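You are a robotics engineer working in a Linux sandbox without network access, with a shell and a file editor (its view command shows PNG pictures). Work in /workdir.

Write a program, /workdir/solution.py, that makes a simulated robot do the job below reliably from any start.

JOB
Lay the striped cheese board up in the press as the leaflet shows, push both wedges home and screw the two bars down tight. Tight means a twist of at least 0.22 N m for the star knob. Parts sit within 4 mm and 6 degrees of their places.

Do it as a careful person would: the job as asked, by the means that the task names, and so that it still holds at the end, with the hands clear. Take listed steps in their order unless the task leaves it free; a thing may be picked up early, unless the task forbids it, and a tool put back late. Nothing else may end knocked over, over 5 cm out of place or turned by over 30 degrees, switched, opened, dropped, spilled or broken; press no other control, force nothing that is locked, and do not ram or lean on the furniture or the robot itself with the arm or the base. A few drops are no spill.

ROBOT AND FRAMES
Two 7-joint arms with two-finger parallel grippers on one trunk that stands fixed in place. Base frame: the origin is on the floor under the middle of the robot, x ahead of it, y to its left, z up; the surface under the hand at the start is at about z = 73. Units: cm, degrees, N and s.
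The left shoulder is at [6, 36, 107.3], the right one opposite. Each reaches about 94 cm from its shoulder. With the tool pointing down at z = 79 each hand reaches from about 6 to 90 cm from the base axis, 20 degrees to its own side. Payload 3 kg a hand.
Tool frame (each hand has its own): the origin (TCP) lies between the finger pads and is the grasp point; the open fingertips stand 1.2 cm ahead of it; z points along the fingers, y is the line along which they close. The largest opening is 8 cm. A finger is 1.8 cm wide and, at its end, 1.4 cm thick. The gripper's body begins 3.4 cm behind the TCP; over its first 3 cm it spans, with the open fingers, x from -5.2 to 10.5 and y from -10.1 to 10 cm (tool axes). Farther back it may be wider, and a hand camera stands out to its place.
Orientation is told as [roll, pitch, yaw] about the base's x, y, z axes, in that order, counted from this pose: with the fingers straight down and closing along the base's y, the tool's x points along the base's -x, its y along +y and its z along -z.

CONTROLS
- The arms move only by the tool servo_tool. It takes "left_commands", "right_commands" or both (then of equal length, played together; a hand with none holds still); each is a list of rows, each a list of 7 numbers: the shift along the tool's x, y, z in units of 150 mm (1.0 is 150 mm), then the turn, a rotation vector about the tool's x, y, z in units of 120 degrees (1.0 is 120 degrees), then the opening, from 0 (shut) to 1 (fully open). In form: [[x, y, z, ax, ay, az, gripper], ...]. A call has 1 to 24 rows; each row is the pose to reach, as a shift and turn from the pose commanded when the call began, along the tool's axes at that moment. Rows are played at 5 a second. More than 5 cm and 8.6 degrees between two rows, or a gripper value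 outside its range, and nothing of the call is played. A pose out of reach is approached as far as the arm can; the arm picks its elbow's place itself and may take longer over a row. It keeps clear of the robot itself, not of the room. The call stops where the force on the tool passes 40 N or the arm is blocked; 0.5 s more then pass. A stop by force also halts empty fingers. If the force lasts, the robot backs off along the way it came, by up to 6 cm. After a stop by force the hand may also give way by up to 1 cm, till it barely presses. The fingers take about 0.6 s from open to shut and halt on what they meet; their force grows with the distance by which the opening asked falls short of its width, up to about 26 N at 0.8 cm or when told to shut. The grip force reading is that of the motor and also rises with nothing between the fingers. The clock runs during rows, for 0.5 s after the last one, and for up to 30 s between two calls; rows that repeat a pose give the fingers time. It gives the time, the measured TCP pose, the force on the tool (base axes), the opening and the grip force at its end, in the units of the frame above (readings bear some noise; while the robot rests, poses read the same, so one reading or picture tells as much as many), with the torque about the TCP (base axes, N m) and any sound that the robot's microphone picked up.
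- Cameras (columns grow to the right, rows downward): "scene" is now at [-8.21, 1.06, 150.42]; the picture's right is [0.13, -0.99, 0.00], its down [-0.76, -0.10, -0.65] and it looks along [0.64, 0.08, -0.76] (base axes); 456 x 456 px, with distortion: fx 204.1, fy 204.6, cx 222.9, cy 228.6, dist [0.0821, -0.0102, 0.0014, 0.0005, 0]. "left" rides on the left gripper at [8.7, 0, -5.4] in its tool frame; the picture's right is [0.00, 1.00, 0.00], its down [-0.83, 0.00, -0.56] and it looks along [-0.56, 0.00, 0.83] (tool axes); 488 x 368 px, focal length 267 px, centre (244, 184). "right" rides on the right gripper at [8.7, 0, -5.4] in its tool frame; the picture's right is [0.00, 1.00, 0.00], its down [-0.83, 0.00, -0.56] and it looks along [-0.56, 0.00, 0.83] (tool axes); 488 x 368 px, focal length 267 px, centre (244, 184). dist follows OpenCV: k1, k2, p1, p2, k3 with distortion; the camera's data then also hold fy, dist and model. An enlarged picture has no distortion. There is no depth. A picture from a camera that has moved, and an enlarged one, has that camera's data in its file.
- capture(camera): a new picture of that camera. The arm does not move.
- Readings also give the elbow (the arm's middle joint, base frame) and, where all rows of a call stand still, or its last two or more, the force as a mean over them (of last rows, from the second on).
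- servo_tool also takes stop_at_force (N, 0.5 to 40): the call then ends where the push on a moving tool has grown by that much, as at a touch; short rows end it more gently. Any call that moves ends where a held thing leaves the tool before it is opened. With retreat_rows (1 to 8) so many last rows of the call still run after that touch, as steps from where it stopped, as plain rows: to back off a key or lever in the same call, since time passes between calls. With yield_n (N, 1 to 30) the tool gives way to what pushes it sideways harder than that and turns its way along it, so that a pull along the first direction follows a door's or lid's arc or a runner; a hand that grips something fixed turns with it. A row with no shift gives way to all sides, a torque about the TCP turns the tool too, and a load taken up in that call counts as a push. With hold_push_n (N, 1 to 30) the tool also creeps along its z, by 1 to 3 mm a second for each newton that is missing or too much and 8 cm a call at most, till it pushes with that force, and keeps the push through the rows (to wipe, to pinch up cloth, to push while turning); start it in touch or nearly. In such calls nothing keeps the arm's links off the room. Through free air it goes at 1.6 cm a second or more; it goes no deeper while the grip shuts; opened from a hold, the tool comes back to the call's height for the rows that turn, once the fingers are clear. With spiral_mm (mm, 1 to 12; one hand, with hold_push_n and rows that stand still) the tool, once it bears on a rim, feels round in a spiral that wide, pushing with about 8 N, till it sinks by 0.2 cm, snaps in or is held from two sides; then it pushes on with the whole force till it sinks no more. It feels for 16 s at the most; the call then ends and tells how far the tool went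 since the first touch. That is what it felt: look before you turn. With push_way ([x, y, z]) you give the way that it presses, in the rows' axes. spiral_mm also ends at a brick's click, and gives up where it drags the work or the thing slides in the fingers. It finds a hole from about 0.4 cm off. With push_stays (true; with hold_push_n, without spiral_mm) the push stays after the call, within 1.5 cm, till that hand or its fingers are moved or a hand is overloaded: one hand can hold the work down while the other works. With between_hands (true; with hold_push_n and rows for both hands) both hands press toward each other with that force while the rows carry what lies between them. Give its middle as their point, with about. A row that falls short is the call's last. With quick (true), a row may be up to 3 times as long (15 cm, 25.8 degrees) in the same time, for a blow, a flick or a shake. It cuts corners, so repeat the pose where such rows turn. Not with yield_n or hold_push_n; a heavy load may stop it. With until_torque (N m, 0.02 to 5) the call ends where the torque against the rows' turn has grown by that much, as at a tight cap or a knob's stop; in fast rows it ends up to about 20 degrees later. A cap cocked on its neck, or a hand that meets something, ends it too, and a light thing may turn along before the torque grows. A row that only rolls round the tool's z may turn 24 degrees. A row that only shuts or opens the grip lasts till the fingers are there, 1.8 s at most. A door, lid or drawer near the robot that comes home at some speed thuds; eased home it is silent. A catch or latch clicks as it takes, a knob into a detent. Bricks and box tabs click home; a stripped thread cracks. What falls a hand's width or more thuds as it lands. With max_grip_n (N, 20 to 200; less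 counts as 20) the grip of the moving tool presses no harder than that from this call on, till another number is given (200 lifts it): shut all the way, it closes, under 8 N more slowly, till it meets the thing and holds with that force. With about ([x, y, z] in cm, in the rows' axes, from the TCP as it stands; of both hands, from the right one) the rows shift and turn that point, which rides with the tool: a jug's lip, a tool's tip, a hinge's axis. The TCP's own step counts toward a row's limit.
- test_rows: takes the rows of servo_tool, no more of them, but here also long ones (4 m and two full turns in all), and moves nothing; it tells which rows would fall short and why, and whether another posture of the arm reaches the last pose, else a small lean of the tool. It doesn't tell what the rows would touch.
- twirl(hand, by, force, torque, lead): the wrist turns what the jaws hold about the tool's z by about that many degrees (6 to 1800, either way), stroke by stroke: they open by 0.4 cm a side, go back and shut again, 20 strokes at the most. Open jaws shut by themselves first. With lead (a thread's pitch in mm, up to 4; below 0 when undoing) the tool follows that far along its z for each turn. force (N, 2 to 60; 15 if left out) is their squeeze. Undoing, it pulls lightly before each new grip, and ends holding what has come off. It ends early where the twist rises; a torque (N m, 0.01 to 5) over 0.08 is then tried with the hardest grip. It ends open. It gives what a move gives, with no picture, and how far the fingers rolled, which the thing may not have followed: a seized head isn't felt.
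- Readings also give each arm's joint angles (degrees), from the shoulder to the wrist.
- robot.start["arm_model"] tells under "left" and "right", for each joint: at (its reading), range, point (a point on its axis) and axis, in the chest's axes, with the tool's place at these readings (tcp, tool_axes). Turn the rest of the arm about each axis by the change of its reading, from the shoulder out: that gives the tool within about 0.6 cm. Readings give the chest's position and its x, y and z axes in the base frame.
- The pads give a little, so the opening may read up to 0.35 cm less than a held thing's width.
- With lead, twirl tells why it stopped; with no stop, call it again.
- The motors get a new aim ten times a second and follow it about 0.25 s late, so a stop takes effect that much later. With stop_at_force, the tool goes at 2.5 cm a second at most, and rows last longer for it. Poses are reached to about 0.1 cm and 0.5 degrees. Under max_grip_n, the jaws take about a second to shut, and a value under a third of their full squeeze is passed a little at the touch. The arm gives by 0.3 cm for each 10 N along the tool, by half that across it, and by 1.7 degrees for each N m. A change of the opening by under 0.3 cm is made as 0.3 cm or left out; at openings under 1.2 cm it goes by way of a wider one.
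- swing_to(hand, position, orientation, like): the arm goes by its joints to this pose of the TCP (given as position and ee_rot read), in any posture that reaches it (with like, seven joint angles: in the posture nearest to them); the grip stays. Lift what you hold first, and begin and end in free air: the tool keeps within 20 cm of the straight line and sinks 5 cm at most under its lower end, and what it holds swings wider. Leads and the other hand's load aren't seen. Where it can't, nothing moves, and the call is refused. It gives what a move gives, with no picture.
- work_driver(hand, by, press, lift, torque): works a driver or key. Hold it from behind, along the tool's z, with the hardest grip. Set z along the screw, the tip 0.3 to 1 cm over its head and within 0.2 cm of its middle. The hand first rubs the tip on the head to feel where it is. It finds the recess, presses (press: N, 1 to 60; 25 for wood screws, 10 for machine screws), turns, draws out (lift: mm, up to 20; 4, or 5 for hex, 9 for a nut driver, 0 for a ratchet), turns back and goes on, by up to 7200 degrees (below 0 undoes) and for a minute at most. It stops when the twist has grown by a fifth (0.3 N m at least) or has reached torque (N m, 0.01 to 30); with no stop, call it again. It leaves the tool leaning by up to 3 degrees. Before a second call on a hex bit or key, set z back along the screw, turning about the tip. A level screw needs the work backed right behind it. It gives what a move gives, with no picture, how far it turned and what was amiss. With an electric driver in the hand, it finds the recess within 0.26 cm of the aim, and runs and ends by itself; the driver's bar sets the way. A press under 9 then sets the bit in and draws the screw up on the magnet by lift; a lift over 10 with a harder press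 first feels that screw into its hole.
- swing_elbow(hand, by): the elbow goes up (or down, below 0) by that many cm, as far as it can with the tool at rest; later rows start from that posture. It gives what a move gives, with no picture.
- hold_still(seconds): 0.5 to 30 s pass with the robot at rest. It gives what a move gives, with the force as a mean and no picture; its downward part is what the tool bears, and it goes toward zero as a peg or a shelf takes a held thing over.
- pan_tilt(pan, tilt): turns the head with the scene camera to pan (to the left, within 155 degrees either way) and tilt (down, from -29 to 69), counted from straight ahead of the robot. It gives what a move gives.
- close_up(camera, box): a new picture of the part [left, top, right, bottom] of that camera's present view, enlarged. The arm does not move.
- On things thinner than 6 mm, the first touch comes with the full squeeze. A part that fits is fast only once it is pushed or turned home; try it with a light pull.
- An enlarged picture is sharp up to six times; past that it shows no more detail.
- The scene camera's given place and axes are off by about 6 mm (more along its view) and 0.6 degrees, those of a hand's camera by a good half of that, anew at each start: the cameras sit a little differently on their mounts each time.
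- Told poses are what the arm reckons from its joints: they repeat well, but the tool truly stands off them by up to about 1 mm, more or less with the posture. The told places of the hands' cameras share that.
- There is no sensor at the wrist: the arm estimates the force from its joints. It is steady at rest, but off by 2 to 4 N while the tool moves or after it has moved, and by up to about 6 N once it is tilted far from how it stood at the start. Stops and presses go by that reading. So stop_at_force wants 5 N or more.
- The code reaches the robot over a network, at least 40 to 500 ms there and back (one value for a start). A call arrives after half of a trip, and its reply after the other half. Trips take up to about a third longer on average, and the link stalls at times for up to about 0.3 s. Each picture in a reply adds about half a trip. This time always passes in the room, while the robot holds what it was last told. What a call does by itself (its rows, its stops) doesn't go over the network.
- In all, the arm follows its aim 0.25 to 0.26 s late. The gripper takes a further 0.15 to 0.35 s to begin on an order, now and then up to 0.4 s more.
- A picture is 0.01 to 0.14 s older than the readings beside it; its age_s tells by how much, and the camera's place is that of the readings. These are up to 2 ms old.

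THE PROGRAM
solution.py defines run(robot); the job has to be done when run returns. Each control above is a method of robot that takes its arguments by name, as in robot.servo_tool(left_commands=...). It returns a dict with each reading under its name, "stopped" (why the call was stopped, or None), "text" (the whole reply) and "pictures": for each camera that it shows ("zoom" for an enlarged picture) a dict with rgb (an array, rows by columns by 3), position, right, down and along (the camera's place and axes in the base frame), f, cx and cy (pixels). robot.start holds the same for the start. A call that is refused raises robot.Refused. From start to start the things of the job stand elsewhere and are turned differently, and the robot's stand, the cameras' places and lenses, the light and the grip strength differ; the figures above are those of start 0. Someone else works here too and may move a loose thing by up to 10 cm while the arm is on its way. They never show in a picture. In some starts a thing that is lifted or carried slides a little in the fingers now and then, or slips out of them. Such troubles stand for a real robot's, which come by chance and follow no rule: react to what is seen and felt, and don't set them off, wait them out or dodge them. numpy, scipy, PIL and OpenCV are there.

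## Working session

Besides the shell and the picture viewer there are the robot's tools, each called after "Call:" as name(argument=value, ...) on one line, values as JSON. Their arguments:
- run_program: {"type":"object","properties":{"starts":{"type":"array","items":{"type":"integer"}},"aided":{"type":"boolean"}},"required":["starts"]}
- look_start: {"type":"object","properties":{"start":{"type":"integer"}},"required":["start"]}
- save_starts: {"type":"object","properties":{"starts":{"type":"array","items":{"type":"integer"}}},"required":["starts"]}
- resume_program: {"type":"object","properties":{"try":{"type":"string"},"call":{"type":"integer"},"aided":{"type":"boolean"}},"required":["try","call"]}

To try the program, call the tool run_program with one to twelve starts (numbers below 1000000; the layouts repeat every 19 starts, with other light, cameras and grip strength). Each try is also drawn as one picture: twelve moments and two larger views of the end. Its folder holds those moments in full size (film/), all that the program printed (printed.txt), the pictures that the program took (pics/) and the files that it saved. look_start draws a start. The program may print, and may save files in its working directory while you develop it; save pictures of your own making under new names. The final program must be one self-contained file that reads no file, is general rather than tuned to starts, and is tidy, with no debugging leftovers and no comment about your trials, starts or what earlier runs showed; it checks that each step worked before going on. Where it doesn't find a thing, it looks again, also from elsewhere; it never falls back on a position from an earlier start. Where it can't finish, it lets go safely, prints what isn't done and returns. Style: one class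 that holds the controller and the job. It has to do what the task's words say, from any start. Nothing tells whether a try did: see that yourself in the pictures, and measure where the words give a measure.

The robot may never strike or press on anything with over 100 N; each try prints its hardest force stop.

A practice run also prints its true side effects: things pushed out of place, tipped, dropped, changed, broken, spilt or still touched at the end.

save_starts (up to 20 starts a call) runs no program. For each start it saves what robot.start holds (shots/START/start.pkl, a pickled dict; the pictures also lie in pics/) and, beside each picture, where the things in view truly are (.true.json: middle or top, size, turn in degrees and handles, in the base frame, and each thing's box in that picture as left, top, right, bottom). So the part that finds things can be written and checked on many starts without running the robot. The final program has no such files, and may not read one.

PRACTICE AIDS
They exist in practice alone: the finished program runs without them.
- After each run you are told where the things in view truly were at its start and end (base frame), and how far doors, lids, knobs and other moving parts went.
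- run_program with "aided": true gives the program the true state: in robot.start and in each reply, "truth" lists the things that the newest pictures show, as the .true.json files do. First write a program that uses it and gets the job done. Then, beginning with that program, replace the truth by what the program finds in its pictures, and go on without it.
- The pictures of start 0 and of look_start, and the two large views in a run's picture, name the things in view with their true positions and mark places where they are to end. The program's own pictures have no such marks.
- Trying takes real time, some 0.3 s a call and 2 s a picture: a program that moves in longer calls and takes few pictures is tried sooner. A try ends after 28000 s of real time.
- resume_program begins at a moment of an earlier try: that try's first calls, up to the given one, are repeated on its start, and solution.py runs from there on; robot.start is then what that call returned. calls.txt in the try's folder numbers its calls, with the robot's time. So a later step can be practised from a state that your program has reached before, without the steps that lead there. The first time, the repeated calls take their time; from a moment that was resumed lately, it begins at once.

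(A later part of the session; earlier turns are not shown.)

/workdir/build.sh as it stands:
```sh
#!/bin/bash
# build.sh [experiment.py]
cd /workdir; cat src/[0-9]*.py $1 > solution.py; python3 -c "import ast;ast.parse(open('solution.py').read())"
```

```bash
cd /workdir && cat src/40_see.py src/45_press.py
```

```text
    # ---------------------------------------------------------------- seeing

    def picture(self, hand, around=None, margin=1.15):
        """A view from a hand's camera, enlarged about the given points if there are any."""
        if around is None:
            return self.view_of(self.robot.capture(camera=hand)["pictures"][hand], hand)
        whole = self.whole_picture[hand]
        size = np.array(whole["rgb"].shape[1::-1])
        lens = Record(focal=whole["f"], centre=np.array([whole["cx"], whole["cy"]]))
        pixels = np.clip(project(lens, around, self.tool(hand) @ CAMERA_MOUNT), 0, size)
        half = size / 2 * np.clip((np.ptp(pixels, axis=0) / size).max() * margin, 0.25, 1)
        middle = np.clip((pixels.min(0) + pixels.max(0)) / 2, half, size - half)
        box = np.r_[middle - half, middle + half].round().astype(int).tolist()
        return self.view_of(self.robot.close_up(camera=hand, box=box)["pictures"]["zoom"], hand)

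    def view_of(self, picture, hand=None):
        """A picture in Lab colours with its camera and a mask of what the fingers leave free."""
        told = pose(picture["position"],
                    np.transpose([picture["right"], picture["down"], picture["along"]]))
        rgb = np.asarray(picture["rgb"], np.float32) / 255
        balanced = np.clip(rgb * np.float32(self.balance.get(hand, 1)), 0, 1)
        view = Record(told=told, camera=told @ self.mount_error.get(hand, pose()), rgb=rgb,
                      focal=picture["f"], centre=np.array([picture["cx"], picture["cy"]]) - 0.5,
                      lab=cv2.GaussianBlur(cv2.cvtColor(balanced, cv2.COLOR_RGB2Lab), (0, 0), 0.7),
                      free=np.zeros(rgb.shape[:2], np.uint8), grains={})
        view.free[3:-3, 3:-3] = 1
        for side in (-1, 1) if hand else ():
            pad = self.width(hand) / 2
            finger = np.vstack([corners((-1.1, pad - 0.1, -1), (1.05, pad + 1.5, 1.3)),
                                corners((-1.3, pad, -4), (1.3, pad + 2.9, -3))]) * (1, side, 1)
            pixels = project(view, finger, inverse(self.tool(hand)) @ view.camera)
            cv2.fillConvexPoly(view.free, cv2.convexHull(pixels.astype(np.int32)), 0)
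        return view

    @staticmethod
    def in_sight(view, points, blockers=()):
        eye = view.camera[:3, 3]
        seen = sample(view.free, project(view, points)) > 0
        seen &= (points - eye) @ view.camera[:3, 2] > 2
        for planes in blockers:
            seen &= ~hidden_by(planes, eye, points)
        return seen

    def visible_edges(self, view, shape, at, blockers=()):
        """The shape's outline and sharp edges that the view should show."""
        eye = carry(inverse(at), view.camera[:3, 3])
        points, _, one, other = shape.edges.transpose(1, 0, 2)
        facing = [np.sum(normals * (eye - points), 1) > 0 for normals in (one, other)]
        shown = (facing[0] != facing[1]) | (facing[0] & (np.sum(one * other, 1) < 0.6))
        for planes in shape.solids:
            shown &= ~hidden_by(planes, eye, points)
        return shape.edges[shown & self.in_sight(view, carry(at, points), blockers)]

    @staticmethod
    def match_edges(view, edges, at, reach):
        """Looks up to reach pixels across each edge sample for a step in colour."""
        start, middle, end = (project(view, carry(at, edges[:, 0] + k * edges[:, 1]))
                              for k in (-1, 0, 1))
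        across = unit(end - start)[:, ::-1] * (1, -1)
        offsets = np.arange(-round(2 * reach) - 3, round(2 * reach) + 4) / 2
        grid = (middle[:, None, None] + across[:, None, None] * offsets[:, None, None]
                + (end - start)[:, None, None] * np.linspace(-0.35, 0.35, 4)[:, None])
        profile = sample(view.lab, grid).sum(2) / 4
        steps = np.linalg.norm(profile[:, 2:] - profile[:, :-2], axis=2)
        before, peak, after, offsets = steps[:, :-2], steps[:, 1:-1], steps[:, 2:], offsets[2:-2]
        strength = (peak >= after) * (peak > before) * peak ** 2 / (peak ** 2 + 2.0 ** 2)
        best = np.arange(len(edges)), np.argmax(strength * np.exp(-1.2 * (offsets / reach) ** 2), 1)
        bend = np.minimum(before[best] - 2 * peak[best] + after[best], -1e-6)
        offset = offsets[best[1]] + np.clip(0.25 * (before[best] - after[best]) / bend, -0.3, 0.3)
        return Record(across=across, offset=offset, strength=strength[best])

    @staticmethod
    def edge_slopes(view, points, across, frame):
        """Pixels by which points move across their edges per cm and degree of a frame's motion."""
        local = carry(inverse(view.camera), points)
        slope = np.column_stack([across, -np.sum(across * local[:, :2], 1) / local[:, 2]])
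        slope = (slope * view.focal / local[:, 2:]) @ view.camera[:3, :3].T @ frame[:3, :3]
        return np.hstack([slope, np.radians(np.cross(carry(inverse(frame), points), slope))])

    def fit(self, views, shape, at, reach=0.6, stiffness=FREE, blockers=(), rounds=7):
        """Draws a shape onto the edges in the views from up to reach cm away.

        The stiffness holds it back, along and about the base axes, at the pose it came with.
        """
        travel, stiffness, sights = np.zeros(6), np.array(stiffness, float), []
        for count in range(rounds):
            if count % 3 == 0:
                sights = [(view, self.visible_edges(view, shape, at, blockers)) for view in views]
            normal, pull = np.diag(stiffness + DAMPING), -stiffness * travel
            for view, edges in sights:
                if len(edges) < 4:
                    continue
                widest = reach * view.focal / np.linalg.norm(view.camera[:3, 3] - at[:3, 3])
                pixels = 2 * max(widest / 2, 1) ** max(1 - count / (rounds - 1.5), 0)
                found = self.match_edges(view, edges, at, pixels)
                weight = found.strength / (1 + (2.5 * found.offset / pixels) ** 2)
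                slopes = self.edge_slopes(view, carry(at, edges[:, 0]), found.across,
                                          pose(at[:3, 3]))
                normal += slopes.T @ (slopes * weight[:, None])
                pull += slopes.T @ (weight * found.offset)
            step = np.linalg.solve(normal, pull)
            travel += step
            at = pose(at[:3, 3] + step[:3], turn(step[3:]) @ at[:3, :3])
        return at

    def support(self, views, shape, at, blockers=(), slack=1.3):
        """The share, 0 to 1, of the shape's visible edges that the views do show."""
        shares = [np.zeros(4)]
        for view in views:
            edges = self.visible_edges(view, shape, at, blockers)
            if len(edges):
                found = self.match_edges(view, edges, at, 2 * slack)
                shares.append(found.strength * np.exp(-(found.offset / slack) ** 2))
        return np.concatenate(shares).mean()

    @staticmethod
    def grain(view, blur):
        """Edges of a view, strong and weak alike, as the cosine and sine of twice their angle."""
        blur = 1.4 ** round(np.log(blur) / np.log(1.4))
        if not view.grains:
            right, down = (cv2.Sobel(view.lab, -1, *way, scale=0.125) for way in ((1, 0), (0, 1)))
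            doubled = np.dstack([np.sum(right ** 2 - down ** 2, 2), np.sum(2 * right * down, 2)])
            strongest = cv2.dilate(np.linalg.norm(doubled, axis=2), np.ones((5, 5)))
            view.grains[0] = doubled * (view.free / (strongest + 2.0 ** 2))[..., None]
        if blur not in view.grains:
            view.grains[blur] = (cv2.GaussianBlur(view.grains[0], (0, 0), blur)
                                 * np.float32(np.hypot(blur, 0.8) / 0.8))
        return view.grains[blur]

    def hunt(self, views, shape, guesses, span, step, keep, blockers=(), frame=None):
        """Shifts each guessed pose over a grid; gives the few poses that meet most edges."""
        shifts = np.array(list(itertools.product(
            *(np.arange(-round(s / step), round(s / step) + 1) * step for s in span))))
        if frame is not None:
            shifts = shifts @ frame[:3, :3].T
        grains = [self.grain(view, max(0.7 * step * view.focal / np.linalg.norm(
            view.camera[:3, 3] - guesses[0][:3, 3]), 0.8)) for view in views]
        found = []
        for guess in guesses:
            total, count = np.zeros(len(shifts)), 20
            for view, grain in zip(views, grains):
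                edges = self.visible_edges(view, shape, guess, blockers)[::2]
                if len(edges) == 0:
                    continue
                points = carry(guess, edges[:, 0])
                u, v = unit(project(view, carry(guess, edges[:, 0] + edges[:, 1]))
                            - project(view, points)).T
                local = (np.float32(carry(inverse(view.camera), points))[:, None]
                         + np.float32(shifts @ view.camera[:3, :3]))
                pixels = local[..., :2] * (view.focal / local[..., 2:]) + np.float32(view.centre)
                total += np.einsum("esk,ke->s", sample(grain, pixels),
                                   np.float32([v * v - u * u, -2 * u * v]))
                count += len(edges)
            found.append((total.max() / count, pose(shifts[total.argmax()]) @ guess))
        return [at for _, at in sorted(found, key=lambda pair: -pair[0])[:keep]]

    # ---------------------------------------------------------------- the press and the cameras

    @staticmethod
    def level_grid(low, high, cell, height):
        x, y = np.meshgrid(np.arange(low[0], high[0], cell), np.arange(low[1], high[1], cell),
                           indexing="ij")
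        return np.dstack([x, y, np.full_like(x, height, float)])

    def spot_press(self):
        """Finds the press roughly, as a white square in a wooden frame, with the head camera."""
        for pan in (None, 0, 25, -25):
            if pan is not None:
                self.reading = self.robot.pan_tilt(pan=pan, tilt=46)
            whole = self.view_of(self.robot.capture(camera="scene")["pictures"]["scene"])
            area = corners((40, -42, BENCH), (100, 42, BENCH)) @ turn(UP * (pan or 0)).T
            pixels = np.clip(project(whole, area), 0, whole.free.shape[::-1])
            box = np.r_[pixels.min(0), pixels.max(0)].astype(int).tolist()
            view = self.view_of(self.robot.close_up(camera="scene", box=box)["pictures"]["zoom"])
            grid = self.level_grid((20, -70), (110, 70), 1.0, BENCH + 4)
            lab = sample(view.lab, project(view, grid))
            white = lab[..., 0] - 2 * lab[..., 2]
            frame = [np.roll(cv2.blur(white, size), shift, axis)
                     for axis, size in ((0, (19, 1)), (1, (1, 19))) for shift in (-12, 12)]
            score = cv2.blur(white, (17, 17)) - np.max(frame, 0)
            middle = grid[np.unravel_index(score.argmax(), score.shape)]
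            guesses = [pose(middle, turn(UP * yaw)) for yaw in range(0, 360, 4)]
            found = [self.fit([view], PRESS, at, 0.8, SLIDING)
                     for at in self.hunt([view], PRESS, guesses, (3, 3, 0), 0.5, 6)]
            best = max(found, key=lambda at: self.support([view], PRESS, at))
            if score.max() > 10 and self.support([view], PRESS, best) > 0.35:
                return best
        raise RuntimeError("the press is nowhere to be seen")

    def calibrate(self, hand):
        """Looks at the press from all round to learn how this hand's camera sits on its mount."""
        views = []
        for yaw, pitch, distance in ((180, 22, 31), (135, 0, 32), (90, -15, 29), (90, 12, 27),
                                     (45, 0, 30), (0, 12, 30), (0, -20, 31), (-40, 0, 32)):
            tool = self.hand_pose((0, 0, 0), -yaw * SIDE[hand]) @ spin((0, pitch, 0))
            tool[:3, 3] = self.press[:3, 3] - tool[:3, :3] @ (
                CAMERA_MOUNT[:3, 3] + distance * np.array([-0.42, 0, 0.91]))
            self.rest(hand, self.within_reach(hand, tool))
            views.append(self.picture(hand))
        self.solve_mount(hand, views)
        paper = carry(self.press, self.level_grid((-8, -8), (8, 8), 1.0, 0).reshape(-1, 3))
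        colours = np.vstack([sample(view.rgb, project(view, paper))[self.in_sight(view, paper)]
                             for view in views])
        white = np.median(colours[colours.max(1) <= np.median(colours.max(1))], 0)
        self.balance[hand] = white.mean() / white

    def solve_mount(self, hand, views):
        """Fits the camera's error and the press: first to each view's own find, then to edges."""
        turned = [self.press @ spin(UP * yaw) for yaw in (0, 90, 180, 270)]
        guess = self.hunt(views, PRESS, turned, (2, 2, 1.5), 0.5, 1)[0]
        finds = []
        for view in views:
            near = [guess @ spin(UP * yaw) for yaw in (-2, 0, 2)]
            at = self.hunt([view], PRESS, near, (1.6, 1.6, 0.6), 0.2, 1)[0]
            finds.append(self.fit([view], PRESS, at, 0.3))
        press, error = guess, pose()
        for reach in (0, 0, 0, 0, 0, 3, 3, 2.5, 2, 2, 2, 2):
            normal, pull = np.diag(np.r_[DAMPING, DAMPING + LEVEL]), np.zeros(12)
            for view, find in zip(views, finds):
                edges = self.visible_edges(view, PRESS, press)
                found = self.match_edges(view, edges, press, reach or 2)
                points = carry(press, edges[:, 0])
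                if not reach:
                    seen = project(view, carry(find, edges[:, 0]), view.told)
                    found.offset = np.sum((seen - project(view, points)) * found.across, 1)
                    found.strength = 1
                weight = found.strength / (1 + (found.offset / (reach / 3 or 2)) ** 2)
                slopes = np.hstack([-self.edge_slopes(view, points, found.across, view.camera),
                                    self.edge_slopes(view, points, found.across, press)])
                normal += slopes.T @ (slopes * weight[:, None])
                pull += slopes.T @ (weight * found.offset)
            step = np.linalg.solve(normal, pull)
            error = error @ pose(step[:3], turn(step[3:6]))
            press = press @ pose(step[6:9], turn(UP * step[11]))
            for view in views:
                view.camera = view.told @ error
            if reach == 2.5:
                press = max((press, press @ spin(UP * 180)),
                            key=lambda at: self.support(views, PRESS, at))
        quality = self.support(views, PRESS, press)
        self.log("calibrated", hand, press[:3, 3], turn_of(press)[2], error[:3, 3], turn_of(error), quality)  # DEV
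        if quality < 0.4:
            raise RuntimeError(f"the {hand} camera does not make out the press")
        self.press, self.mount_error[hand] = press, error
```

```bash
cd /workdir && cat src/50_survey.py src/89_dev.py; cat e3.py off.py t2.py
```

```text
    # ---------------------------------------------------------------- the survey

    def overfly(self, hand):
        """Pictures of this hand's half of the bench from above."""
        views = []
        for row, (ahead, pitch) in enumerate(((12, 0), (-4, 6), (-22, 14))):
            for aside in (7, 25, 43)[::-1 if row % 2 else 1]:
                place = self.press[:3, 3] + (ahead, aside * SIDE[hand], 0)
                tool = self.hand_pose((*place[:2], OVERHEAD), 0, (0, pitch, 0))
                self.rest(hand, self.within_reach(hand, tool))
                views.append(self.picture(hand))
        return views

    def solids(self, parts=()):
        """The convex pieces of the press and of some parts, which may hide other things."""
        things = [(PRESS, self.press)] + [(part.shape, part.at) for part in parts]
        return [moved_planes(at, planes) for shape, at in things
                for planes in shape.solids[:4] + shape.solids[12:]]

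    def best_views(self, views, points, count):
        """The views that show the points best."""
        def merit(view):
            return (self.in_sight(view, points).mean()
                    / np.linalg.norm(view.camera[:3, 3] - points.mean(0)))
        return [view for view in sorted(views, key=merit, reverse=True)[:count] if merit(view) > 0]

    def lines_in(self, view):
        """Straight edges in a view that are long enough to belong to a strip or bar."""
        lines = []
        for channel in (2.5 * view.lab[..., 0], 3 * view.lab[..., 1] + 2 * view.lab[..., 2] + 20):
            found = cv2.createLineSegmentDetector().detect(np.uint8(np.clip(channel, 0, 255)))[0]
            for ends in [] if found is None else found.reshape(-1, 2, 2):
                points = on_level(view, ends, self.press[2, 3] - 1)
                length = np.linalg.norm(points[1] - points[0])
                if (6 < length < 32 and rays(view, ends)[:, 2].max() < -0.5
                        and self.in_sight(view, points.mean(0)[None])[0]):
                    lines.append(Record(view=view, ends=ends, length=length))
        return lines

    def lift_line(self, line, views):
        """The heights at which the other views show the same edge; its two ends in space."""
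        levels = self.press[2, 3] + np.arange(-3.2, 8, 0.25)
        pairs = np.array([(a, b) for a in levels for b in levels if abs(a - b) < line.length / 3])
        ends = [on_level(line.view, line.ends[k], pairs[:, k:k + 1]) for k in (0, 1)]
        along = np.linspace(0.05, 0.95, 7)[:, None]
        points = ends[0][:, None] * (1 - along) + ends[1][:, None] * along

        def sides(view, pixels):
            across = unit(pixels[:, -1] - pixels[:, 0])[:, None, ::-1] * (1, -1)
            return across, [sample(view.lab, pixels + k * across) * (0.3, 1, 1) for k in (-3, 3)]

        own = sides(line.view, project(line.view, points[:1]))[1]
        total, count = 0, 5
        for view in self.best_views([v for v in views if v is not line.view], points[0], 5):
            pixels = project(view, points)
            across, colours = sides(view, pixels)
            u, v = across[..., 0], across[..., 1]
            grain = sample(self.grain(view, 1.2), pixels)
            unlike = np.min([np.linalg.norm(a - b, axis=2) for a, b in zip(own, colours)], 0)
            total += np.sum((grain[..., 0] * (u * u - v * v) + grain[..., 1] * 2 * u * v)
                            / (1 + (unlike / 9) ** 2), 1)
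            count += sample(view.free, pixels).sum(1)
        score = total / count - 0.01 * (pairs.mean(1) - levels[0])
        return np.array(ends)[:, score.argmax()] if score.max() > 0.25 else None

    def face_colours(self, views, shape, at, blockers=()):
        """Lab colours sampled, in all views, on the face of a part that looks up."""
        axis = np.abs(at[2, :3]).argmax()
        spots = np.array(list(itertools.product(np.linspace(-0.8, 0.8, 9), (-0.4, 0.4), (-0.4, 0.4))))
        spots[:, axis] = 1.04 * np.sign(at[2, axis])
        points = carry(at, np.unique(spots, axis=0) * shape.half)
        return np.vstack([sample(view.lab, project(view, points))[
            self.in_sight(view, points, blockers)] for view in views])

    def colour_fit(self, views, kind, at, blockers=()):
        """How well, 0 to 1, the upper face has the colour of that kind of part."""
        lab = self.face_colours(views, SHAPES[kind], at, blockers)
        if len(lab) == 0:
            return 0
        lightness = lab[:, :1] + 16
        tint = np.hstack([np.log(lightness), lab[:, 1:] / lightness]) - TINTS[kind]
        spread = 0.07 + 0.2 * np.linalg.norm(TINTS[kind][1:])
        return np.mean(1 / (1 + np.sum((tint / (0.5, spread, spread)) ** 2, 1) ** 2))

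    def judged(self, views, kind, at, blockers=()):
        """A part's record, with a score from its edges, its ends and its colour."""
        shape = SHAPES[kind]
        score = self.support(views, shape, at, blockers)
        if kind in BEAMS:
            ends = [Record(solids=shape.solids,
                           edges=shape.edges[shape.edges[:, 0, 0] * way > shape.half[0] - 0.01])
                    for way in (-1, 1)]
            seen = [self.support(views, end, at, blockers) for end in ends
                    if sum(len(self.visible_edges(v, end, at, blockers)) for v in views) > 6]
            score = 0.65 * score + 0.35 * min(seen, default=0.3)
        score *= 0.4 + 0.6 * self.colour_fit(views, kind, at, blockers)
        return Record(kind=kind, shape=shape, at=at, score=score, placed=False, failures=0)

    def beam_along(self, ends, views, kinds, blockers):
        """The strip or bar that best explains a line in space as one of its upper edges."""
        along = unit(ends[1] - ends[0])
        across = unit(np.cross(UP, along))
        frame = pose(ends.mean(0), np.column_stack([along, across, np.cross(along, across)]))
        views = self.best_views(views, carry(frame, [(x, 0, 0) for x in range(-12, 13, 4)]), 5)
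        found = []
        for side in (-1, 1):
            def guess(kind, quarter, roll=0):
                half = np.abs(turn((quarter, 0, 0)) @ SHAPES[kind].half)
                return (frame @ spin((roll, 0, 0))
                        @ pose((0, side * half[1], -half[2]), turn((quarter, 0, 0))))

            for kind in kinds:
                if not views or self.colour_fit(views, kind, guess(kind, 0), blockers) < 0.2:
                    continue
                shape = SHAPES[kind]
                slide = max(shape.half[0] - np.linalg.norm(ends[1] - ends[0]) / 2, 0) + 1
                guesses = [guess(kind, quarter, roll) for roll in (0, -25, 25)
                           for quarter in ((0,) if shape is WIDE else (0, 90))]
                for at in self.hunt(views, shape, guesses, (slide, 0, 0), 0.25, 2, blockers, frame):
                    found.append(self.judged(views, kind, at, blockers))
        found = [self.judged(views, p.kind, self.fit(views, p.shape, p.at, 0.5, FREE, blockers),
                             blockers) for p in sorted(found, key=lambda p: -p.score)[:3]
                 if p.score > 0.15]
        return max(found, key=lambda part: part.score, default=None)

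    @staticmethod
    def covers(view, points, pixels, margin):
        """Whether all the pixels lie within the outline of the points."""
        outline = cv2.convexHull(np.float32(project(view, points)))
        return all(cv2.pointPolygonTest(outline, (float(u), float(v)), True) > -margin
                   for u, v in pixels)

    @staticmethod
    def clash(one, other):
        """Whether two finds claim the same space."""
        spine = np.linspace(-0.8, 0.8, 9)[:, None] * (one.shape.half[0], 0, 0)
        inside = np.abs(carry(inverse(other.at) @ one.at, spine)) < other.shape.half + 0.2
        return inside.all(1).any()

    def find_beams(self, views, kinds, known):
        """All strips and bars of those kinds that the views show, besides the known parts."""
        found, tried = [], []
        for line in sorted((line for view in views for line in self.lines_in(view)),
                           key=lambda line: -min(line.length, 44 - line.length)):
            sure = known + [part for part in found if part.score > 0.6]
            if any(self.covers(line.view, carry(p.at, p.shape.points), line.ends, 3) for p in sure):
                continue
            if sum(self.covers(line.view, ends, line.ends, 2.5) for ends in tried) > 1:
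                continue
            ends = self.lift_line(line, views)
            if ends is None:
                continue
            tried.append(ends + (ends - ends[::-1]) * 0.1)
            near = [p for p in sure if np.linalg.norm(p.at[:3, 3] - ends.mean(0)) < 13]
            part = self.beam_along(ends, views, kinds, self.solids(near))
            if part and part.score > 0.42 and not self.inside_press(part):
                found.append(part)
        return self.without_doubles(found, known)

    def inside_press(self, part):
        """Whether a find lies where the press's own wood is."""
        return any((planes @ part.at[:, 3] < 0.1).all() for planes in self.solids())

    def without_doubles(self, found, known):
        kept = []
        for part in sorted(found, key=lambda part: -part.score):
            if not any(self.clash(part, other) for other in known + kept):
                kept.append(part)
        return kept

    def log(self, *what):  # DEV
        print("%.0f" % self.reading["t"], *[np.round(w, 2) if isinstance(w, (float, np.floating, np.ndarray)) else w for w in what], file=open("log.txt", "a"))  # DEV

np.set_printoptions(precision=2,suppress=True,linewidth=200)
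def slim(v): return dict(rgb=(v.rgb*255).round().astype(np.uint8),told=v.told,camera=v.camera,focal=v.focal,centre=v.centre,free=v.free)
def run(robot):
    import pickle
    j=CheeseBoardJob(robot); V=[]
    for h in SIDE: j.park(h)
    j.press=j.spot_press(); j.log(j.press[:3,3],turn_of(j.press))
    for h in SIDE:
        j.calibrate(h); V+=[(h,slim(v)) for v in j.overfly(h)]; j.park(h)
    pickle.dump(dict(V=V,press=j.press,balance=j.balance,mount=j.mount_error),open('survey.pkl','wb'))
import glob,pickle,json,sys,time,os
os.environ['OPENBLAS_NUM_THREADS']='1'
exec(compile(''.join(open(f).read() for f in sorted(glob.glob('/workdir/src/[0-8]*.py'))),'/workdir/solution.py','exec'))
np.set_printoptions(precision=2,suppress=True,linewidth=200)
class Fake:
    def __init__(s,n): s.start=pickle.load(open(f'/workdir/shots/{n%19}/start.pkl','rb'))
    def capture(s,camera): return s.start
def unslim(j,h,d):
    T=d['told']; v=j.view_of(dict(rgb=d['rgb'],position=T[:3,3],right=T[:3,0],down=T[:3,1],along=T[:3,2],f=d['focal'],cx=d['centre'][0]+.5,cy=d['centre'][1]+.5),h); v.free=d['free']; return v
def load(run):
    n=int(run.split('start')[1]); d=pickle.load(open(run+'/survey.pkl','rb')); j=CheeseBoardJob(Fake(n)); j.log=lambda *a:None
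    j.press,j.balance,j.mount_error=d['press'],d['balance'],d['mount']
    return j,[unslim(j,h,v) for h,v in d['V']],truth(n)
def truth(n):
    seen={}
    for c in ['scene','left','right']:
        for t in json.load(open(f'/workdir/shots/{n%19}/pics/000_{c}.true.json'))['things']:
            w=t['name'].split(); t['kind']=w[0] if 'strip' in w else w[-1]; seen[tuple(t['centre'])]=t
    return list(seen.values())
def draw(j,v,parts,sc=1):
    im=cv2.resize(np.uint8(v.rgb[...,::-1]*255),None,fx=sc,fy=sc,interpolation=cv2.INTER_CUBIC)
    for p in parts:
        e=j.visible_edges(v,p.shape,p.at)
        for u in project(v,carry(p.at,e[:,0])): cv2.circle(im,tuple((((u+.5)*sc-.5)*8).astype(int)),7,(255,255,0),-1,cv2.LINE_AA,3)
    return im
def sheet(ims,cols):
    ims=ims+[ims[0]*0]*(-len(ims)%cols); cv2.imwrite('/workdir/m.png',np.vstack([np.hstack(ims[i:i+cols]) for i in range(0,len(ims),cols)]))
def tint(j,V,p):
    lab=j.face_colours(j.best_views(V,carry(p.at,p.shape.points),5),p.shape,p.at); l=lab[:,:1]+16; return np.median(np.hstack([np.log(l),lab[:,1:]/l]),0)
def compare(j,V,F,T,kinds):
    T=[t for t in T if t['kind'] in kinds]; used=set(); good=[]
    for p in F:
        c=[(np.linalg.norm(p.at[:3,3]-t['centre']),i) for i,t in enumerate(T) if t['kind']==p.kind]; e,i=min(c)
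        if e<.4: used.add(i); good.append(p)
        else: print('  EXTRA',p.kind,p.at[:3,3],p.at[:3,0],'%.2f e=%.2f'%(p.score,e))
        if e<.4 and p.shape is not WIDE and abs(angle_between(p.at[:3,2]*(np.sign(p.at[2,2]) if p.kind in BEAMS else 1),UP)-T[i]['tilt'])>6: print('  TILT',p.kind,p.at[:3,3],p.at[:3,2],T[i]['tilt'])
    for i,t in enumerate(T):
        if i not in used: print('  MISSED',t['kind'],t['centre'],t['tilt'])
    print('  ',' '.join('%s %.2f %s'%(k,min(p.score for p in good if p.kind==k),np.mean([tint(j,V,p) for p in good if p.kind==k],0)) for k in kinds if any(p.kind==k for p in good)))
from off import *
for run in sys.argv[1:]:
    j,V,T=load(run); t=time.time(); F=j.find_beams(V,BEAMS,[]); print(run,len(F),'%.0fs'%(time.time()-t)); compare(j,V,F,T,BEAMS)
```

```bash
cd /workdir && ./build.sh e3.py
```

```text
(no output)
```

Call:
run_program(starts=[1,4,5,6,7,8,9,14,15,17], aided=true)

```text
start 1: the program ran to its end; ended at 92 s after 78 calls; force stops 0; side effects: none; picture: runs/012_start1/film.png
truly, at the start (base frame, cm): brown hardwood strip middle [68.5, 23.8, 75.3], turned -91.0 degrees; cream hardwood strip middle [68.8, -20.6, 75.3], turned -89.0 degrees; red hardwood strip middle [69.1, 33.0, 75.3], turned -90.0 degrees; cream hardwood strip middle [68.5, 28.4, 75.3], turned -91.0 degrees; orange hardwood strip middle [68.8, -11.4, 75.3], turned -89.0 degrees; brown hardwood strip middle [69.1, -25.2, 75.3], turned -90.0 degrees; orange hardwood strip middle [68.5, 42.2, 75.3], turned -91.0 degrees; cream hardwood strip middle [68.8, -16.0, 75.3], turned -89.0 degrees; red hardwood strip middle [69.1, -29.8, 75.3], turned -90.0 degrees; cream hardwood strip middle [44.8, 39.2, 74.9], turned 140.0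 degrees; brown hardwood strip middle [68.8, 37.6, 75.3], turned -89.0 degrees; oak wedge middle [94.4, -26.0, 76.5], turned 87.0 degrees; oak wedge middle [84.7, -30.9, 76.5], turned -138.0 degrees; clamping bar middle [46.4, 13.9, 75.1], turned 72.0 degrees; clamping bar middle [53.1, -34.9, 75.4], turned 173.0 degrees; star knob middle [92.5, 43.4, 75.3], turned 87.0 degrees
truly, at the end (base frame, cm): brown hardwood strip middle [68.5, 23.8, 75.3], turned -91.0 degrees; cream hardwood strip middle [68.8, -20.6, 75.3], turned -89.0 degrees; red hardwood strip middle [69.1, 33.0, 75.3], turned -90.0 degrees; cream hardwood strip middle [68.5, 28.4, 75.3], turned -91.0 degrees; orange hardwood strip middle [68.8, -11.4, 75.3], turned -89.0 degrees; brown hardwood strip middle [69.1, -25.2, 75.3], turned -90.0 degrees; orange hardwood strip middle [68.5, 42.2, 75.3], turned -91.0 degrees; cream hardwood strip middle [68.8, -16.0, 75.3], turned -89.0 degrees; red hardwood strip middle [69.1, -29.8, 75.3], turned -90.0 degrees; cream hardwood strip middle [44.8, 39.2, 74.9], turned 140.0 degrees; brown hardwood strip middle [68.8, 37.6, 75.3], turned -89.0 degrees; oak wedge middle [94.4, -26.0, 76.5], turned 87.0 degrees; oak wedge middle [84.7, -30.9, 76.5], turned -138.0 degrees; clamping bar middle [46.4, 13.9, 75.1], turned 72.0 degrees; clamping bar middle [53.1, -34.9, 75.4], turned 173.0 degrees; star knob middle [92.5, 43.4, 75.3], turned 87.0 degrees

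start 4: the program ran to its end; ended at 103 s after 78 calls; force stops 0; side effects: none; picture: runs/012_start4/film.png
truly, at the start (base frame, cm): brown hardwood strip middle [68.5, 13.8, 75.3], turned -91.0 degrees; cream hardwood strip middle [68.8, -30.6, 75.3], turned -89.0 degrees; red hardwood strip middle [69.1, 23.0, 75.3], turned -90.0 degrees; cream hardwood strip middle [68.5, 18.4, 75.3], turned -91.0 degrees; orange hardwood strip middle [45.7, -23.9, 74.1], turned 4.0 degrees; brown hardwood strip middle [69.1, -35.2, 75.3], turned -90.0 degrees; orange hardwood strip middle [68.5, 32.2, 75.3], turned -91.0 degrees; cream hardwood strip middle [68.8, -26.0, 75.3], turned -89.0 degrees; red hardwood strip middle [78.0, -41.4, 75.3], turned 95.0 degrees; cream hardwood strip middle [68.5, 36.8, 75.3], turned -91.0 degrees; brown hardwood strip middle [68.8, 27.6, 75.3], turned -89.0 degrees; oak wedge middle [81.9, -48.4, 76.5], turned -123.0 degrees; oak wedge middle [92.6, -29.8, 76.5], turned 34.0 degrees; clamping bar middle [51.7, 24.9, 75.4], turned -102.0 degrees; clamping bar middle [53.0, -33.8, 75.4], turned -90.0 degrees; star knob middle [90.6, 29.9, 75.3], turned -96.0 degrees
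truly, at the end (base frame, cm): brown hardwood strip middle [68.5, 13.8, 75.3], turned -91.0 degrees; cream hardwood strip middle [68.8, -30.6, 75.3], turned -89.0 degrees; red hardwood strip middle [69.1, 23.0, 75.3], turned -90.0 degrees; cream hardwood strip middle [68.5, 18.4, 75.3], turned -91.0 degrees; orange hardwood strip middle [45.7, -23.9, 74.1], turned 4.0 degrees; brown hardwood strip middle [69.1, -35.2, 75.3], turned -90.0 degrees; orange hardwood strip middle [68.5, 32.2, 75.3], turned -91.0 degrees; cream hardwood strip middle [68.8, -26.0, 75.3], turned -89.0 degrees; red hardwood strip middle [78.0, -41.4, 75.3], turned 95.0 degrees; cream hardwood strip middle [68.5, 36.8, 75.3], turned -91.0 degrees; brown hardwood strip middle [68.8, 27.6, 75.3], turned -89.0 degrees; oak wedge middle [81.9, -48.4, 76.5], turned -123.0 degrees; oak wedge middle [92.6, -29.8, 76.5], turned 34.0 degrees; clamping bar middle [51.7, 24.9, 75.4], turned -102.0 degrees; clamping bar middle [53.0, -33.8, 75.4], turned -90.0 degrees; star knob middle [90.6, 29.9, 75.3], turned -96.0 degrees

start 5: the program ran to its end; ended at 116 s after 78 calls; force stops 0; side effects: none; picture: runs/012_start5/film.png
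truly, at the start (base frame, cm): brown hardwood strip middle [68.5, 23.8, 75.3], turned -91.0 degrees; cream hardwood strip middle [68.8, -20.6, 75.3], turned -89.0 degrees; red hardwood strip middle [69.1, 33.0, 75.3], turned -90.0 degrees; cream hardwood strip middle [43.1, 36.6, 74.1], turned 169.0 degrees; orange hardwood strip middle [68.8, -11.4, 75.3], turned -89.0 degrees; brown hardwood strip middle [69.1, -25.2, 75.3], turned -90.0 degrees; orange hardwood strip middle [68.5, 42.2, 75.3], turned -91.0 degrees; cream hardwood strip middle [68.8, -16.0, 75.3], turned -89.0 degrees; red hardwood strip middle [69.1, -29.8, 75.3], turned -90.0 degrees; cream hardwood strip middle [72.0, 50.8, 75.3], turned -89.0 degrees; brown hardwood strip middle [68.8, 37.6, 75.3], turned -89.0 degrees; oak wedge middle [93.8, -26.0, 76.5], turned 54.0 degrees; oak wedge middle [85.4, -37.0, 76.5], turned -139.0 degrees; clamping bar middle [53.0, 36.2, 75.4], turned -90.0 degrees; clamping bar middle [53.0, -23.8, 75.4], turned -90.0 degrees; star knob middle [94.4, 32.9, 75.3], turned -26.0 degrees
truly, at the end (base frame, cm): brown hardwood strip middle [68.5, 23.8, 75.3], turned -91.0 degrees; cream hardwood strip middle [68.8, -20.6, 75.3], turned -89.0 degrees; red hardwood strip middle [69.1, 33.0, 75.3], turned -90.0 degrees; cream hardwood strip middle [43.1, 36.6, 74.1], turned 169.0 degrees; orange hardwood strip middle [68.8, -11.4, 75.3], turned -89.0 degrees; brown hardwood strip middle [69.1, -25.2, 75.3], turned -90.0 degrees; orange hardwood strip middle [68.5, 42.2, 75.3], turned -91.0 degrees; cream hardwood strip middle [68.8, -16.0, 75.3], turned -89.0 degrees; red hardwood strip middle [69.1, -29.8, 75.3], turned -90.0 degrees; cream hardwood strip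 middle [72.0, 50.8, 75.3], turned -89.0 degrees; brown hardwood strip middle [68.8, 37.6, 75.3], turned -89.0 degrees; oak wedge middle [93.8, -26.0, 76.5], turned 54.0 degrees; oak wedge middle [85.4, -37.0, 76.5], turned -139.0 degrees; clamping bar middle [53.0, 36.2, 75.4], turned -90.0 degrees; clamping bar middle [53.0, -23.8, 75.4], turned -90.0 degrees; star knob middle [94.4, 32.9, 75.3], turned -26.0 degrees

start 6: the program ran to its end; ended at 95 s after 78 calls; force stops 0; side effects: none; picture: runs/012_start6/film.png
truly, at the start (base frame, cm): brown hardwood strip middle [68.5, 18.8, 75.3], turned -91.0 degrees; cream hardwood strip middle [68.8, -25.6, 75.3], turned -89.0 degrees; red hardwood strip middle [69.1, 28.0, 75.3], turned -90.0 degrees; cream hardwood strip middle [68.5, 23.4, 75.3], turned -91.0 degrees; orange hardwood strip middle [68.8, -16.4, 75.3], turned -89.0 degrees; brown hardwood strip middle [69.1, -30.2, 75.3], turned -90.0 degrees; orange hardwood strip middle [68.5, 37.2, 75.3], turned -91.0 degrees; cream hardwood strip middle [68.8, -21.0, 75.3], turned -89.0 degrees; red hardwood strip middle [69.1, -34.8, 75.3], turned -90.0 degrees; cream hardwood strip middle [55.1, 30.3, 75.3], turned 0.0 degrees; brown hardwood strip middle [68.8, 32.6, 75.3], turned -89.0 degrees; oak wedge middle [81.2, -40.4, 76.5], turned 23.0 degrees; oak wedge middle [88.3, -38.7, 76.5], turned 81.0 degrees; clamping bar middle [46.7, 16.6, 75.1], turned 71.0 degrees; clamping bar middle [53.0, -28.8, 75.4], turned -90.0 degrees; star knob middle [84.8, 45.0, 75.3], turned 24.0 degrees
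truly, at the end (base frame, cm): brown hardwood strip middle [68.5, 18.8, 75.3], turned -91.0 degrees; cream hardwood strip middle [68.8, -25.6, 75.3], turned -89.0 degrees; red hardwood strip middle [69.1, 28.0, 75.3], turned -90.0 degrees; cream hardwood strip middle [68.5, 23.4, 75.3], turned -91.0 degrees; orange hardwood strip middle [68.8, -16.4, 75.3], turned -89.0 degrees; brown hardwood strip middle [69.1, -30.2, 75.3], turned -90.0 degrees; orange hardwood strip middle [68.5, 37.2, 75.3], turned -91.0 degrees; cream hardwood strip middle [68.8, -21.0, 75.3], turned -89.0 degrees; red hardwood strip middle [69.1, -34.8, 75.3], turned -90.0 degrees; cream hardwood strip middle [55.1, 30.3, 75.3], turned 0.0 degrees; brown hardwood strip middle [68.8, 32.6, 75.3], turned -89.0 degrees; oak wedge middle [81.2, -40.4, 76.5], turned 23.0 degrees; oak wedge middle [88.3, -38.7, 76.5], turned 81.0 degrees; clamping bar middle [46.7, 16.6, 75.1], turned 71.0 degrees; clamping bar middle [53.0, -28.8, 75.4], turned -90.0 degrees; star knob middle [84.8, 45.0, 75.3], turned 24.0 degrees

start 7: the program ran to its end; ended at 120 s after 78 calls; force stops 0; side effects: none; picture: runs/012_start7/film.png
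truly, at the start (base frame, cm): brown hardwood strip middle [68.5, 23.8, 75.3], turned -91.0 degrees; cream hardwood strip middle [76.5, -22.9, 75.3], turned -90.0 degrees; red hardwood strip middle [69.1, 33.0, 75.3], turned -90.0 degrees; cream hardwood strip middle [68.5, 28.4, 75.3], turned -91.0 degrees; orange hardwood strip middle [68.8, -11.4, 75.3], turned -89.0 degrees; brown hardwood strip middle [74.4, -35.9, 75.3], turned -92.0 degrees; orange hardwood strip middle [68.5, 42.2, 75.3], turned -91.0 degrees; cream hardwood strip middle [68.8, -16.0, 75.3], turned -89.0 degrees; red hardwood strip middle [69.1, -29.8, 75.3], turned -90.0 degrees; cream hardwood strip middle [68.5, 46.8, 75.3], turned -91.0 degrees; brown hardwood strip middle [68.8, 37.6, 75.3], turned -89.0 degrees; oak wedge middle [85.5, -29.8, 76.5], turned -83.0 degrees; oak wedge middle [92.7, -27.0, 76.5], turned -60.0 degrees; clamping bar middle [53.0, 36.2, 75.4], turned -90.0 degrees; clamping bar middle [44.1, -23.5, 75.1], turned -136.0 degrees; star knob middle [90.3, 36.5, 75.3], turned 14.0 degrees
truly, at the end (base frame, cm): brown hardwood strip middle [68.5, 23.8, 75.3], turned -91.0 degrees; cream hardwood strip middle [76.5, -22.9, 75.3], turned -90.0 degrees; red hardwood strip middle [69.1, 33.0, 75.3], turned -90.0 degrees; cream hardwood strip middle [68.5, 28.4, 75.3], turned -91.0 degrees; orange hardwood strip middle [68.8, -11.4, 75.3], turned -89.0 degrees; brown hardwood strip middle [74.4, -35.9, 75.3], turned -92.0 degrees; orange hardwood strip middle [68.5, 42.2, 75.3], turned -91.0 degrees; cream hardwood strip middle [68.8, -16.0, 75.3], turned -89.0 degrees; red hardwood strip middle [69.1, -29.8, 75.3], turned -90.0 degrees; cream hardwood strip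 middle [68.5, 46.8, 75.3], turned -91.0 degrees; brown hardwood strip middle [68.8, 37.6, 75.3], turned -89.0 degrees; oak wedge middle [85.5, -29.8, 76.5], turned -83.0 degrees; oak wedge middle [92.7, -27.0, 76.5], turned -60.0 degrees; clamping bar middle [53.0, 36.2, 75.4], turned -90.0 degrees; clamping bar middle [44.1, -23.5, 75.1], turned -136.0 degrees; star knob middle [90.3, 36.5, 75.3], turned 14.0 degrees

start 8: the program ran to its end; ended at 99 s after 78 calls; force stops 0; side effects: none; picture: runs/012_start8/film.png
truly, at the start (base frame, cm): brown hardwood strip middle [45.7, 26.4, 74.1], turned -2.0 degrees; cream hardwood strip middle [68.8, -20.6, 75.3], turned -89.0 degrees; red hardwood strip middle [69.1, 33.0, 75.3], turned -90.0 degrees; cream hardwood strip middle [68.5, 28.4, 75.3], turned -91.0 degrees; orange hardwood strip middle [68.8, -11.4, 75.3], turned -89.0 degrees; brown hardwood strip middle [67.1, -29.6, 75.3], turned -87.0 degrees; orange hardwood strip middle [68.5, 42.2, 75.3], turned -91.0 degrees; cream hardwood strip middle [68.8, -16.0, 75.3], turned -89.0 degrees; red hardwood strip middle [44.4, -15.6, 74.1], turned 5.0 degrees; cream hardwood strip middle [68.5, 46.8, 75.3], turned -91.0 degrees; brown hardwood strip middle [68.8, 37.6, 75.3], turned -89.0 degrees; oak wedge middle [83.4, -36.7, 76.5], turned 69.0 degrees; oak wedge middle [84.2, -23.2, 76.5], turned -80.0 degrees; clamping bar middle [53.0, 36.2, 75.4], turned -90.0 degrees; clamping bar middle [53.0, -23.8, 75.4], turned -90.0 degrees; star knob middle [91.2, 43.9, 75.3], turned -86.0 degrees
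truly, at the end (base frame, cm): brown hardwood strip middle [45.7, 26.4, 74.1], turned -2.0 degrees; cream hardwood strip middle [68.8, -20.6, 75.3], turned -89.0 degrees; red hardwood strip middle [69.1, 33.0, 75.3], turned -90.0 degrees; cream hardwood strip middle [68.5, 28.4, 75.3], turned -91.0 degrees; orange hardwood strip middle [68.8, -11.4, 75.3], turned -89.0 degrees; brown hardwood strip middle [67.1, -29.6, 75.3], turned -87.0 degrees; orange hardwood strip middle [68.5, 42.2, 75.3], turned -91.0 degrees; cream hardwood strip middle [68.8, -16.0, 75.3], turned -89.0 degrees; red hardwood strip middle [44.4, -15.6, 74.1], turned 5.0 degrees; cream hardwood strip middle [68.5, 46.8, 75.3], turned -91.0 degrees; brown hardwood strip middle [68.8, 37.6, 75.3], turned -89.0 degrees; oak wedge middle [83.4, -36.7, 76.5], turned 69.0 degrees; oak wedge middle [84.2, -23.2, 76.5], turned -80.0 degrees; clamping bar middle [53.0, 36.2, 75.4], turned -90.0 degrees; clamping bar middle [53.0, -23.8, 75.4], turned -90.0 degrees; star knob middle [91.2, 43.9, 75.3], turned -86.0 degrees

start 9: the program ran to its end; ended at 104 s after 78 calls; force stops 0; side effects: none; picture: runs/012_start9/film.png
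truly, at the start (base frame, cm): brown hardwood strip middle [68.5, 23.8, 75.3], turned -91.0 degrees; cream hardwood strip middle [68.8, -20.6, 75.3], turned -89.0 degrees; red hardwood strip middle [69.1, 33.0, 75.3], turned -90.0 degrees; cream hardwood strip middle [68.5, 28.4, 75.3], turned -91.0 degrees; orange hardwood strip middle [68.8, -11.4, 75.3], turned -89.0 degrees; brown hardwood strip middle [69.1, -25.2, 75.3], turned -90.0 degrees; orange hardwood strip middle [68.5, 42.2, 75.3], turned -91.0 degrees; cream hardwood strip middle [68.8, -16.0, 75.3], turned -89.0 degrees; red hardwood strip middle [63.1, -31.2, 75.3], turned -79.0 degrees; cream hardwood strip middle [46.2, 36.0, 74.1], turned 6.0 degrees; brown hardwood strip middle [68.8, 37.6, 75.3], turned -89.0 degrees; oak wedge middle [83.7, -23.4, 76.5], turned -78.0 degrees; oak wedge middle [85.1, -31.2, 76.5], turned 168.0 degrees; clamping bar middle [53.0, 36.2, 75.4], turned -90.0 degrees; clamping bar middle [43.2, -15.7, 74.7], turned 107.0 degrees; star knob middle [83.3, 49.3, 75.3], turned -45.0 degrees
truly, at the end (base frame, cm): brown hardwood strip middle [68.5, 23.8, 75.3], turned -91.0 degrees; cream hardwood strip middle [68.8, -20.6, 75.3], turned -89.0 degrees; red hardwood strip middle [69.1, 33.0, 75.3], turned -90.0 degrees; cream hardwood strip middle [68.5, 28.4, 75.3], turned -91.0 degrees; orange hardwood strip middle [68.8, -11.4, 75.3], turned -89.0 degrees; brown hardwood strip middle [69.1, -25.2, 75.3], turned -90.0 degrees; orange hardwood strip middle [68.5, 42.2, 75.3], turned -91.0 degrees; cream hardwood strip middle [68.8, -16.0, 75.3], turned -89.0 degrees; red hardwood strip middle [63.1, -31.2, 75.3], turned -79.0 degrees; cream hardwood strip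 middle [46.2, 36.0, 74.1], turned 6.0 degrees; brown hardwood strip middle [68.8, 37.6, 75.3], turned -89.0 degrees; oak wedge middle [83.7, -23.4, 76.5], turned -78.0 degrees; oak wedge middle [85.1, -31.2, 76.5], turned 168.0 degrees; clamping bar middle [53.0, 36.2, 75.4], turned -90.0 degrees; clamping bar middle [43.2, -15.7, 74.7], turned 107.0 degrees; star knob middle [83.3, 49.3, 75.3], turned -45.0 degrees

start 14: the program ran to its end; ended at 112 s after 78 calls; force stops 0; side effects: none; picture: runs/012_start14/film.png
truly, at the start (base frame, cm): brown hardwood strip middle [68.5, 23.8, 75.3], turned -91.0 degrees; cream hardwood strip middle [68.8, -20.6, 75.3], turned -89.0 degrees; red hardwood strip middle [44.0, 38.7, 73.7], turned 158.0 degrees; cream hardwood strip middle [68.5, 28.4, 75.3], turned -91.0 degrees; orange hardwood strip middle [68.8, -11.4, 75.3], turned -89.0 degrees; brown hardwood strip middle [69.1, -25.2, 75.3], turned -90.0 degrees; orange hardwood strip middle [68.5, 42.2, 75.3], turned -91.0 degrees; cream hardwood strip middle [68.8, -16.0, 75.3], turned -89.0 degrees; red hardwood strip middle [70.9, -33.4, 75.3], turned 69.0 degrees; cream hardwood strip middle [68.5, 46.8, 75.3], turned -91.0 degrees; brown hardwood strip middle [68.8, 37.6, 75.3], turned -89.0 degrees; oak wedge middle [92.5, -21.8, 76.5], turned 93.0 degrees; oak wedge middle [86.3, -30.3, 76.5], turned -136.0 degrees; clamping bar middle [53.0, 36.2, 75.4], turned -90.0 degrees; clamping bar middle [53.0, -23.8, 75.4], turned -90.0 degrees; star knob middle [91.1, 47.5, 75.3], turned -8.0 degrees
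truly, at the end (base frame, cm): brown hardwood strip middle [68.5, 23.8, 75.3], turned -91.0 degrees; cream hardwood strip middle [68.8, -20.6, 75.3], turned -89.0 degrees; red hardwood strip middle [44.0, 38.7, 73.7], turned 158.0 degrees; cream hardwood strip middle [68.5, 28.4, 75.3], turned -91.0 degrees; orange hardwood strip middle [68.8, -11.4, 75.3], turned -89.0 degrees; brown hardwood strip middle [69.1, -25.2, 75.3], turned -90.0 degrees; orange hardwood strip middle [68.5, 42.2, 75.3], turned -91.0 degrees; cream hardwood strip middle [68.8, -16.0, 75.3], turned -89.0 degrees; red hardwood strip middle [70.9, -33.4, 75.3], turned 69.0 degrees; cream hardwood strip middle [68.5, 46.8, 75.3], turned -91.0 degrees; brown hardwood strip middle [68.8, 37.6, 75.3], turned -89.0 degrees; oak wedge middle [92.5, -21.8, 76.5], turned 93.0 degrees; oak wedge middle [86.3, -30.3, 76.5], turned -136.0 degrees; clamping bar middle [53.0, 36.2, 75.4], turned -90.0 degrees; clamping bar middle [53.0, -23.8, 75.4], turned -90.0 degrees; star knob middle [91.1, 47.5, 75.3], turned -8.0 degrees

start 15: the program ran to its end; ended at 111 s after 78 calls; force stops 0; side effects: none; picture: runs/012_start15/film.png
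truly, at the start (base frame, cm): brown hardwood strip middle [68.5, 18.8, 75.3], turned -91.0 degrees; cream hardwood strip middle [68.8, -25.6, 75.3], turned -89.0 degrees; red hardwood strip middle [69.1, 28.0, 75.3], turned -90.0 degrees; cream hardwood strip middle [44.5, 28.4, 74.7], turned -159.0 degrees; orange hardwood strip middle [68.8, -16.4, 75.3], turned -89.0 degrees; brown hardwood strip middle [69.1, -30.2, 75.3], turned -90.0 degrees; orange hardwood strip middle [68.5, 37.2, 75.3], turned -91.0 degrees; cream hardwood strip middle [68.8, -21.0, 75.3], turned -89.0 degrees; red hardwood strip middle [69.1, -34.8, 75.3], turned -90.0 degrees; cream hardwood strip middle [68.5, 41.8, 75.3], turned -91.0 degrees; brown hardwood strip middle [68.8, 32.6, 75.3], turned -89.0 degrees; oak wedge middle [89.7, -30.6, 76.5], turned -99.0 degrees; oak wedge middle [84.4, -41.8, 76.5], turned -140.0 degrees; clamping bar middle [44.0, 0.6, 74.3], turned 95.0 degrees; clamping bar middle [53.0, -28.8, 75.4], turned -90.0 degrees; star knob middle [94.0, 32.9, 75.3], turned -147.0 degrees
truly, at the end (base frame, cm): brown hardwood strip middle [68.5, 18.8, 75.3], turned -91.0 degrees; cream hardwood strip middle [68.8, -25.6, 75.3], turned -89.0 degrees; red hardwood strip middle [69.1, 28.0, 75.3], turned -90.0 degrees; cream hardwood strip middle [44.5, 28.4, 74.7], turned -159.0 degrees; orange hardwood strip middle [68.8, -16.4, 75.3], turned -89.0 degrees; brown hardwood strip middle [69.1, -30.2, 75.3], turned -90.0 degrees; orange hardwood strip middle [68.5, 37.2, 75.3], turned -91.0 degrees; cream hardwood strip middle [68.8, -21.0, 75.3], turned -89.0 degrees; red hardwood strip middle [69.1, -34.8, 75.3], turned -90.0 degrees; cream hardwood strip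 middle [68.5, 41.8, 75.3], turned -91.0 degrees; brown hardwood strip middle [68.8, 32.6, 75.3], turned -89.0 degrees; oak wedge middle [89.7, -30.6, 76.5], turned -99.0 degrees; oak wedge middle [84.4, -41.8, 76.5], turned -140.0 degrees; clamping bar middle [44.0, 0.6, 74.3], turned 95.0 degrees; clamping bar middle [53.0, -28.8, 75.4], turned -90.0 degrees; star knob middle [94.0, 32.9, 75.3], turned -147.0 degrees

start 17: the program ran to its end; ended at 95 s after 78 calls; force stops 0; side effects: none; picture: runs/012_start17/film.png
truly, at the start (base frame, cm): brown hardwood strip middle [68.5, 28.8, 75.3], turned -91.0 degrees; cream hardwood strip middle [68.8, -15.6, 75.3], turned -89.0 degrees; red hardwood strip middle [69.1, 38.0, 75.3], turned -90.0 degrees; cream hardwood strip middle [68.5, 33.4, 75.3], turned -91.0 degrees; orange hardwood strip middle [45.0, -5.4, 74.1], turned -9.0 degrees; brown hardwood strip middle [69.1, -20.2, 75.3], turned -90.0 degrees; orange hardwood strip middle [68.5, 47.2, 75.3], turned -91.0 degrees; cream hardwood strip middle [68.8, -11.0, 75.3], turned -89.0 degrees; red hardwood strip middle [69.1, -24.8, 75.3], turned -90.0 degrees; cream hardwood strip middle [68.5, 51.8, 75.3], turned -91.0 degrees; brown hardwood strip middle [68.8, 42.6, 75.3], turned -89.0 degrees; oak wedge middle [89.7, -25.0, 76.5], turned 39.0 degrees; oak wedge middle [80.0, -29.2, 76.5], turned -11.0 degrees; clamping bar middle [49.1, 40.9, 75.4], turned -114.0 degrees; clamping bar middle [53.0, -18.8, 75.4], turned -90.0 degrees; star knob middle [84.8, 49.3, 75.3], turned -106.0 degrees
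truly, at the end (base frame, cm): brown hardwood strip middle [68.5, 28.8, 75.3], turned -91.0 degrees; cream hardwood strip middle [68.8, -15.6, 75.3], turned -89.0 degrees; red hardwood strip middle [69.1, 38.0, 75.3], turned -90.0 degrees; cream hardwood strip middle [68.5, 33.4, 75.3], turned -91.0 degrees; orange hardwood strip middle [45.0, -5.4, 74.1], turned -9.0 degrees; brown hardwood strip middle [69.1, -20.2, 75.3], turned -90.0 degrees; orange hardwood strip middle [68.5, 47.2, 75.3], turned -91.0 degrees; cream hardwood strip middle [68.8, -11.0, 75.3], turned -89.0 degrees; red hardwood strip middle [69.1, -24.8, 75.3], turned -90.0 degrees; cream hardwood strip middle [68.5, 51.8, 75.3], turned -91.0 degrees; brown hardwood strip middle [68.8, 42.6, 75.3], turned -89.0 degrees; oak wedge middle [89.7, -25.0, 76.5], turned 39.0 degrees; oak wedge middle [80.0, -29.2, 76.5], turned -11.0 degrees; clamping bar middle [49.1, 40.9, 75.4], turned -114.0 degrees; clamping bar middle [53.0, -18.8, 75.4], turned -90.0 degrees; star knob middle [84.8, 49.3, 75.3], turned -106.0 degrees
```

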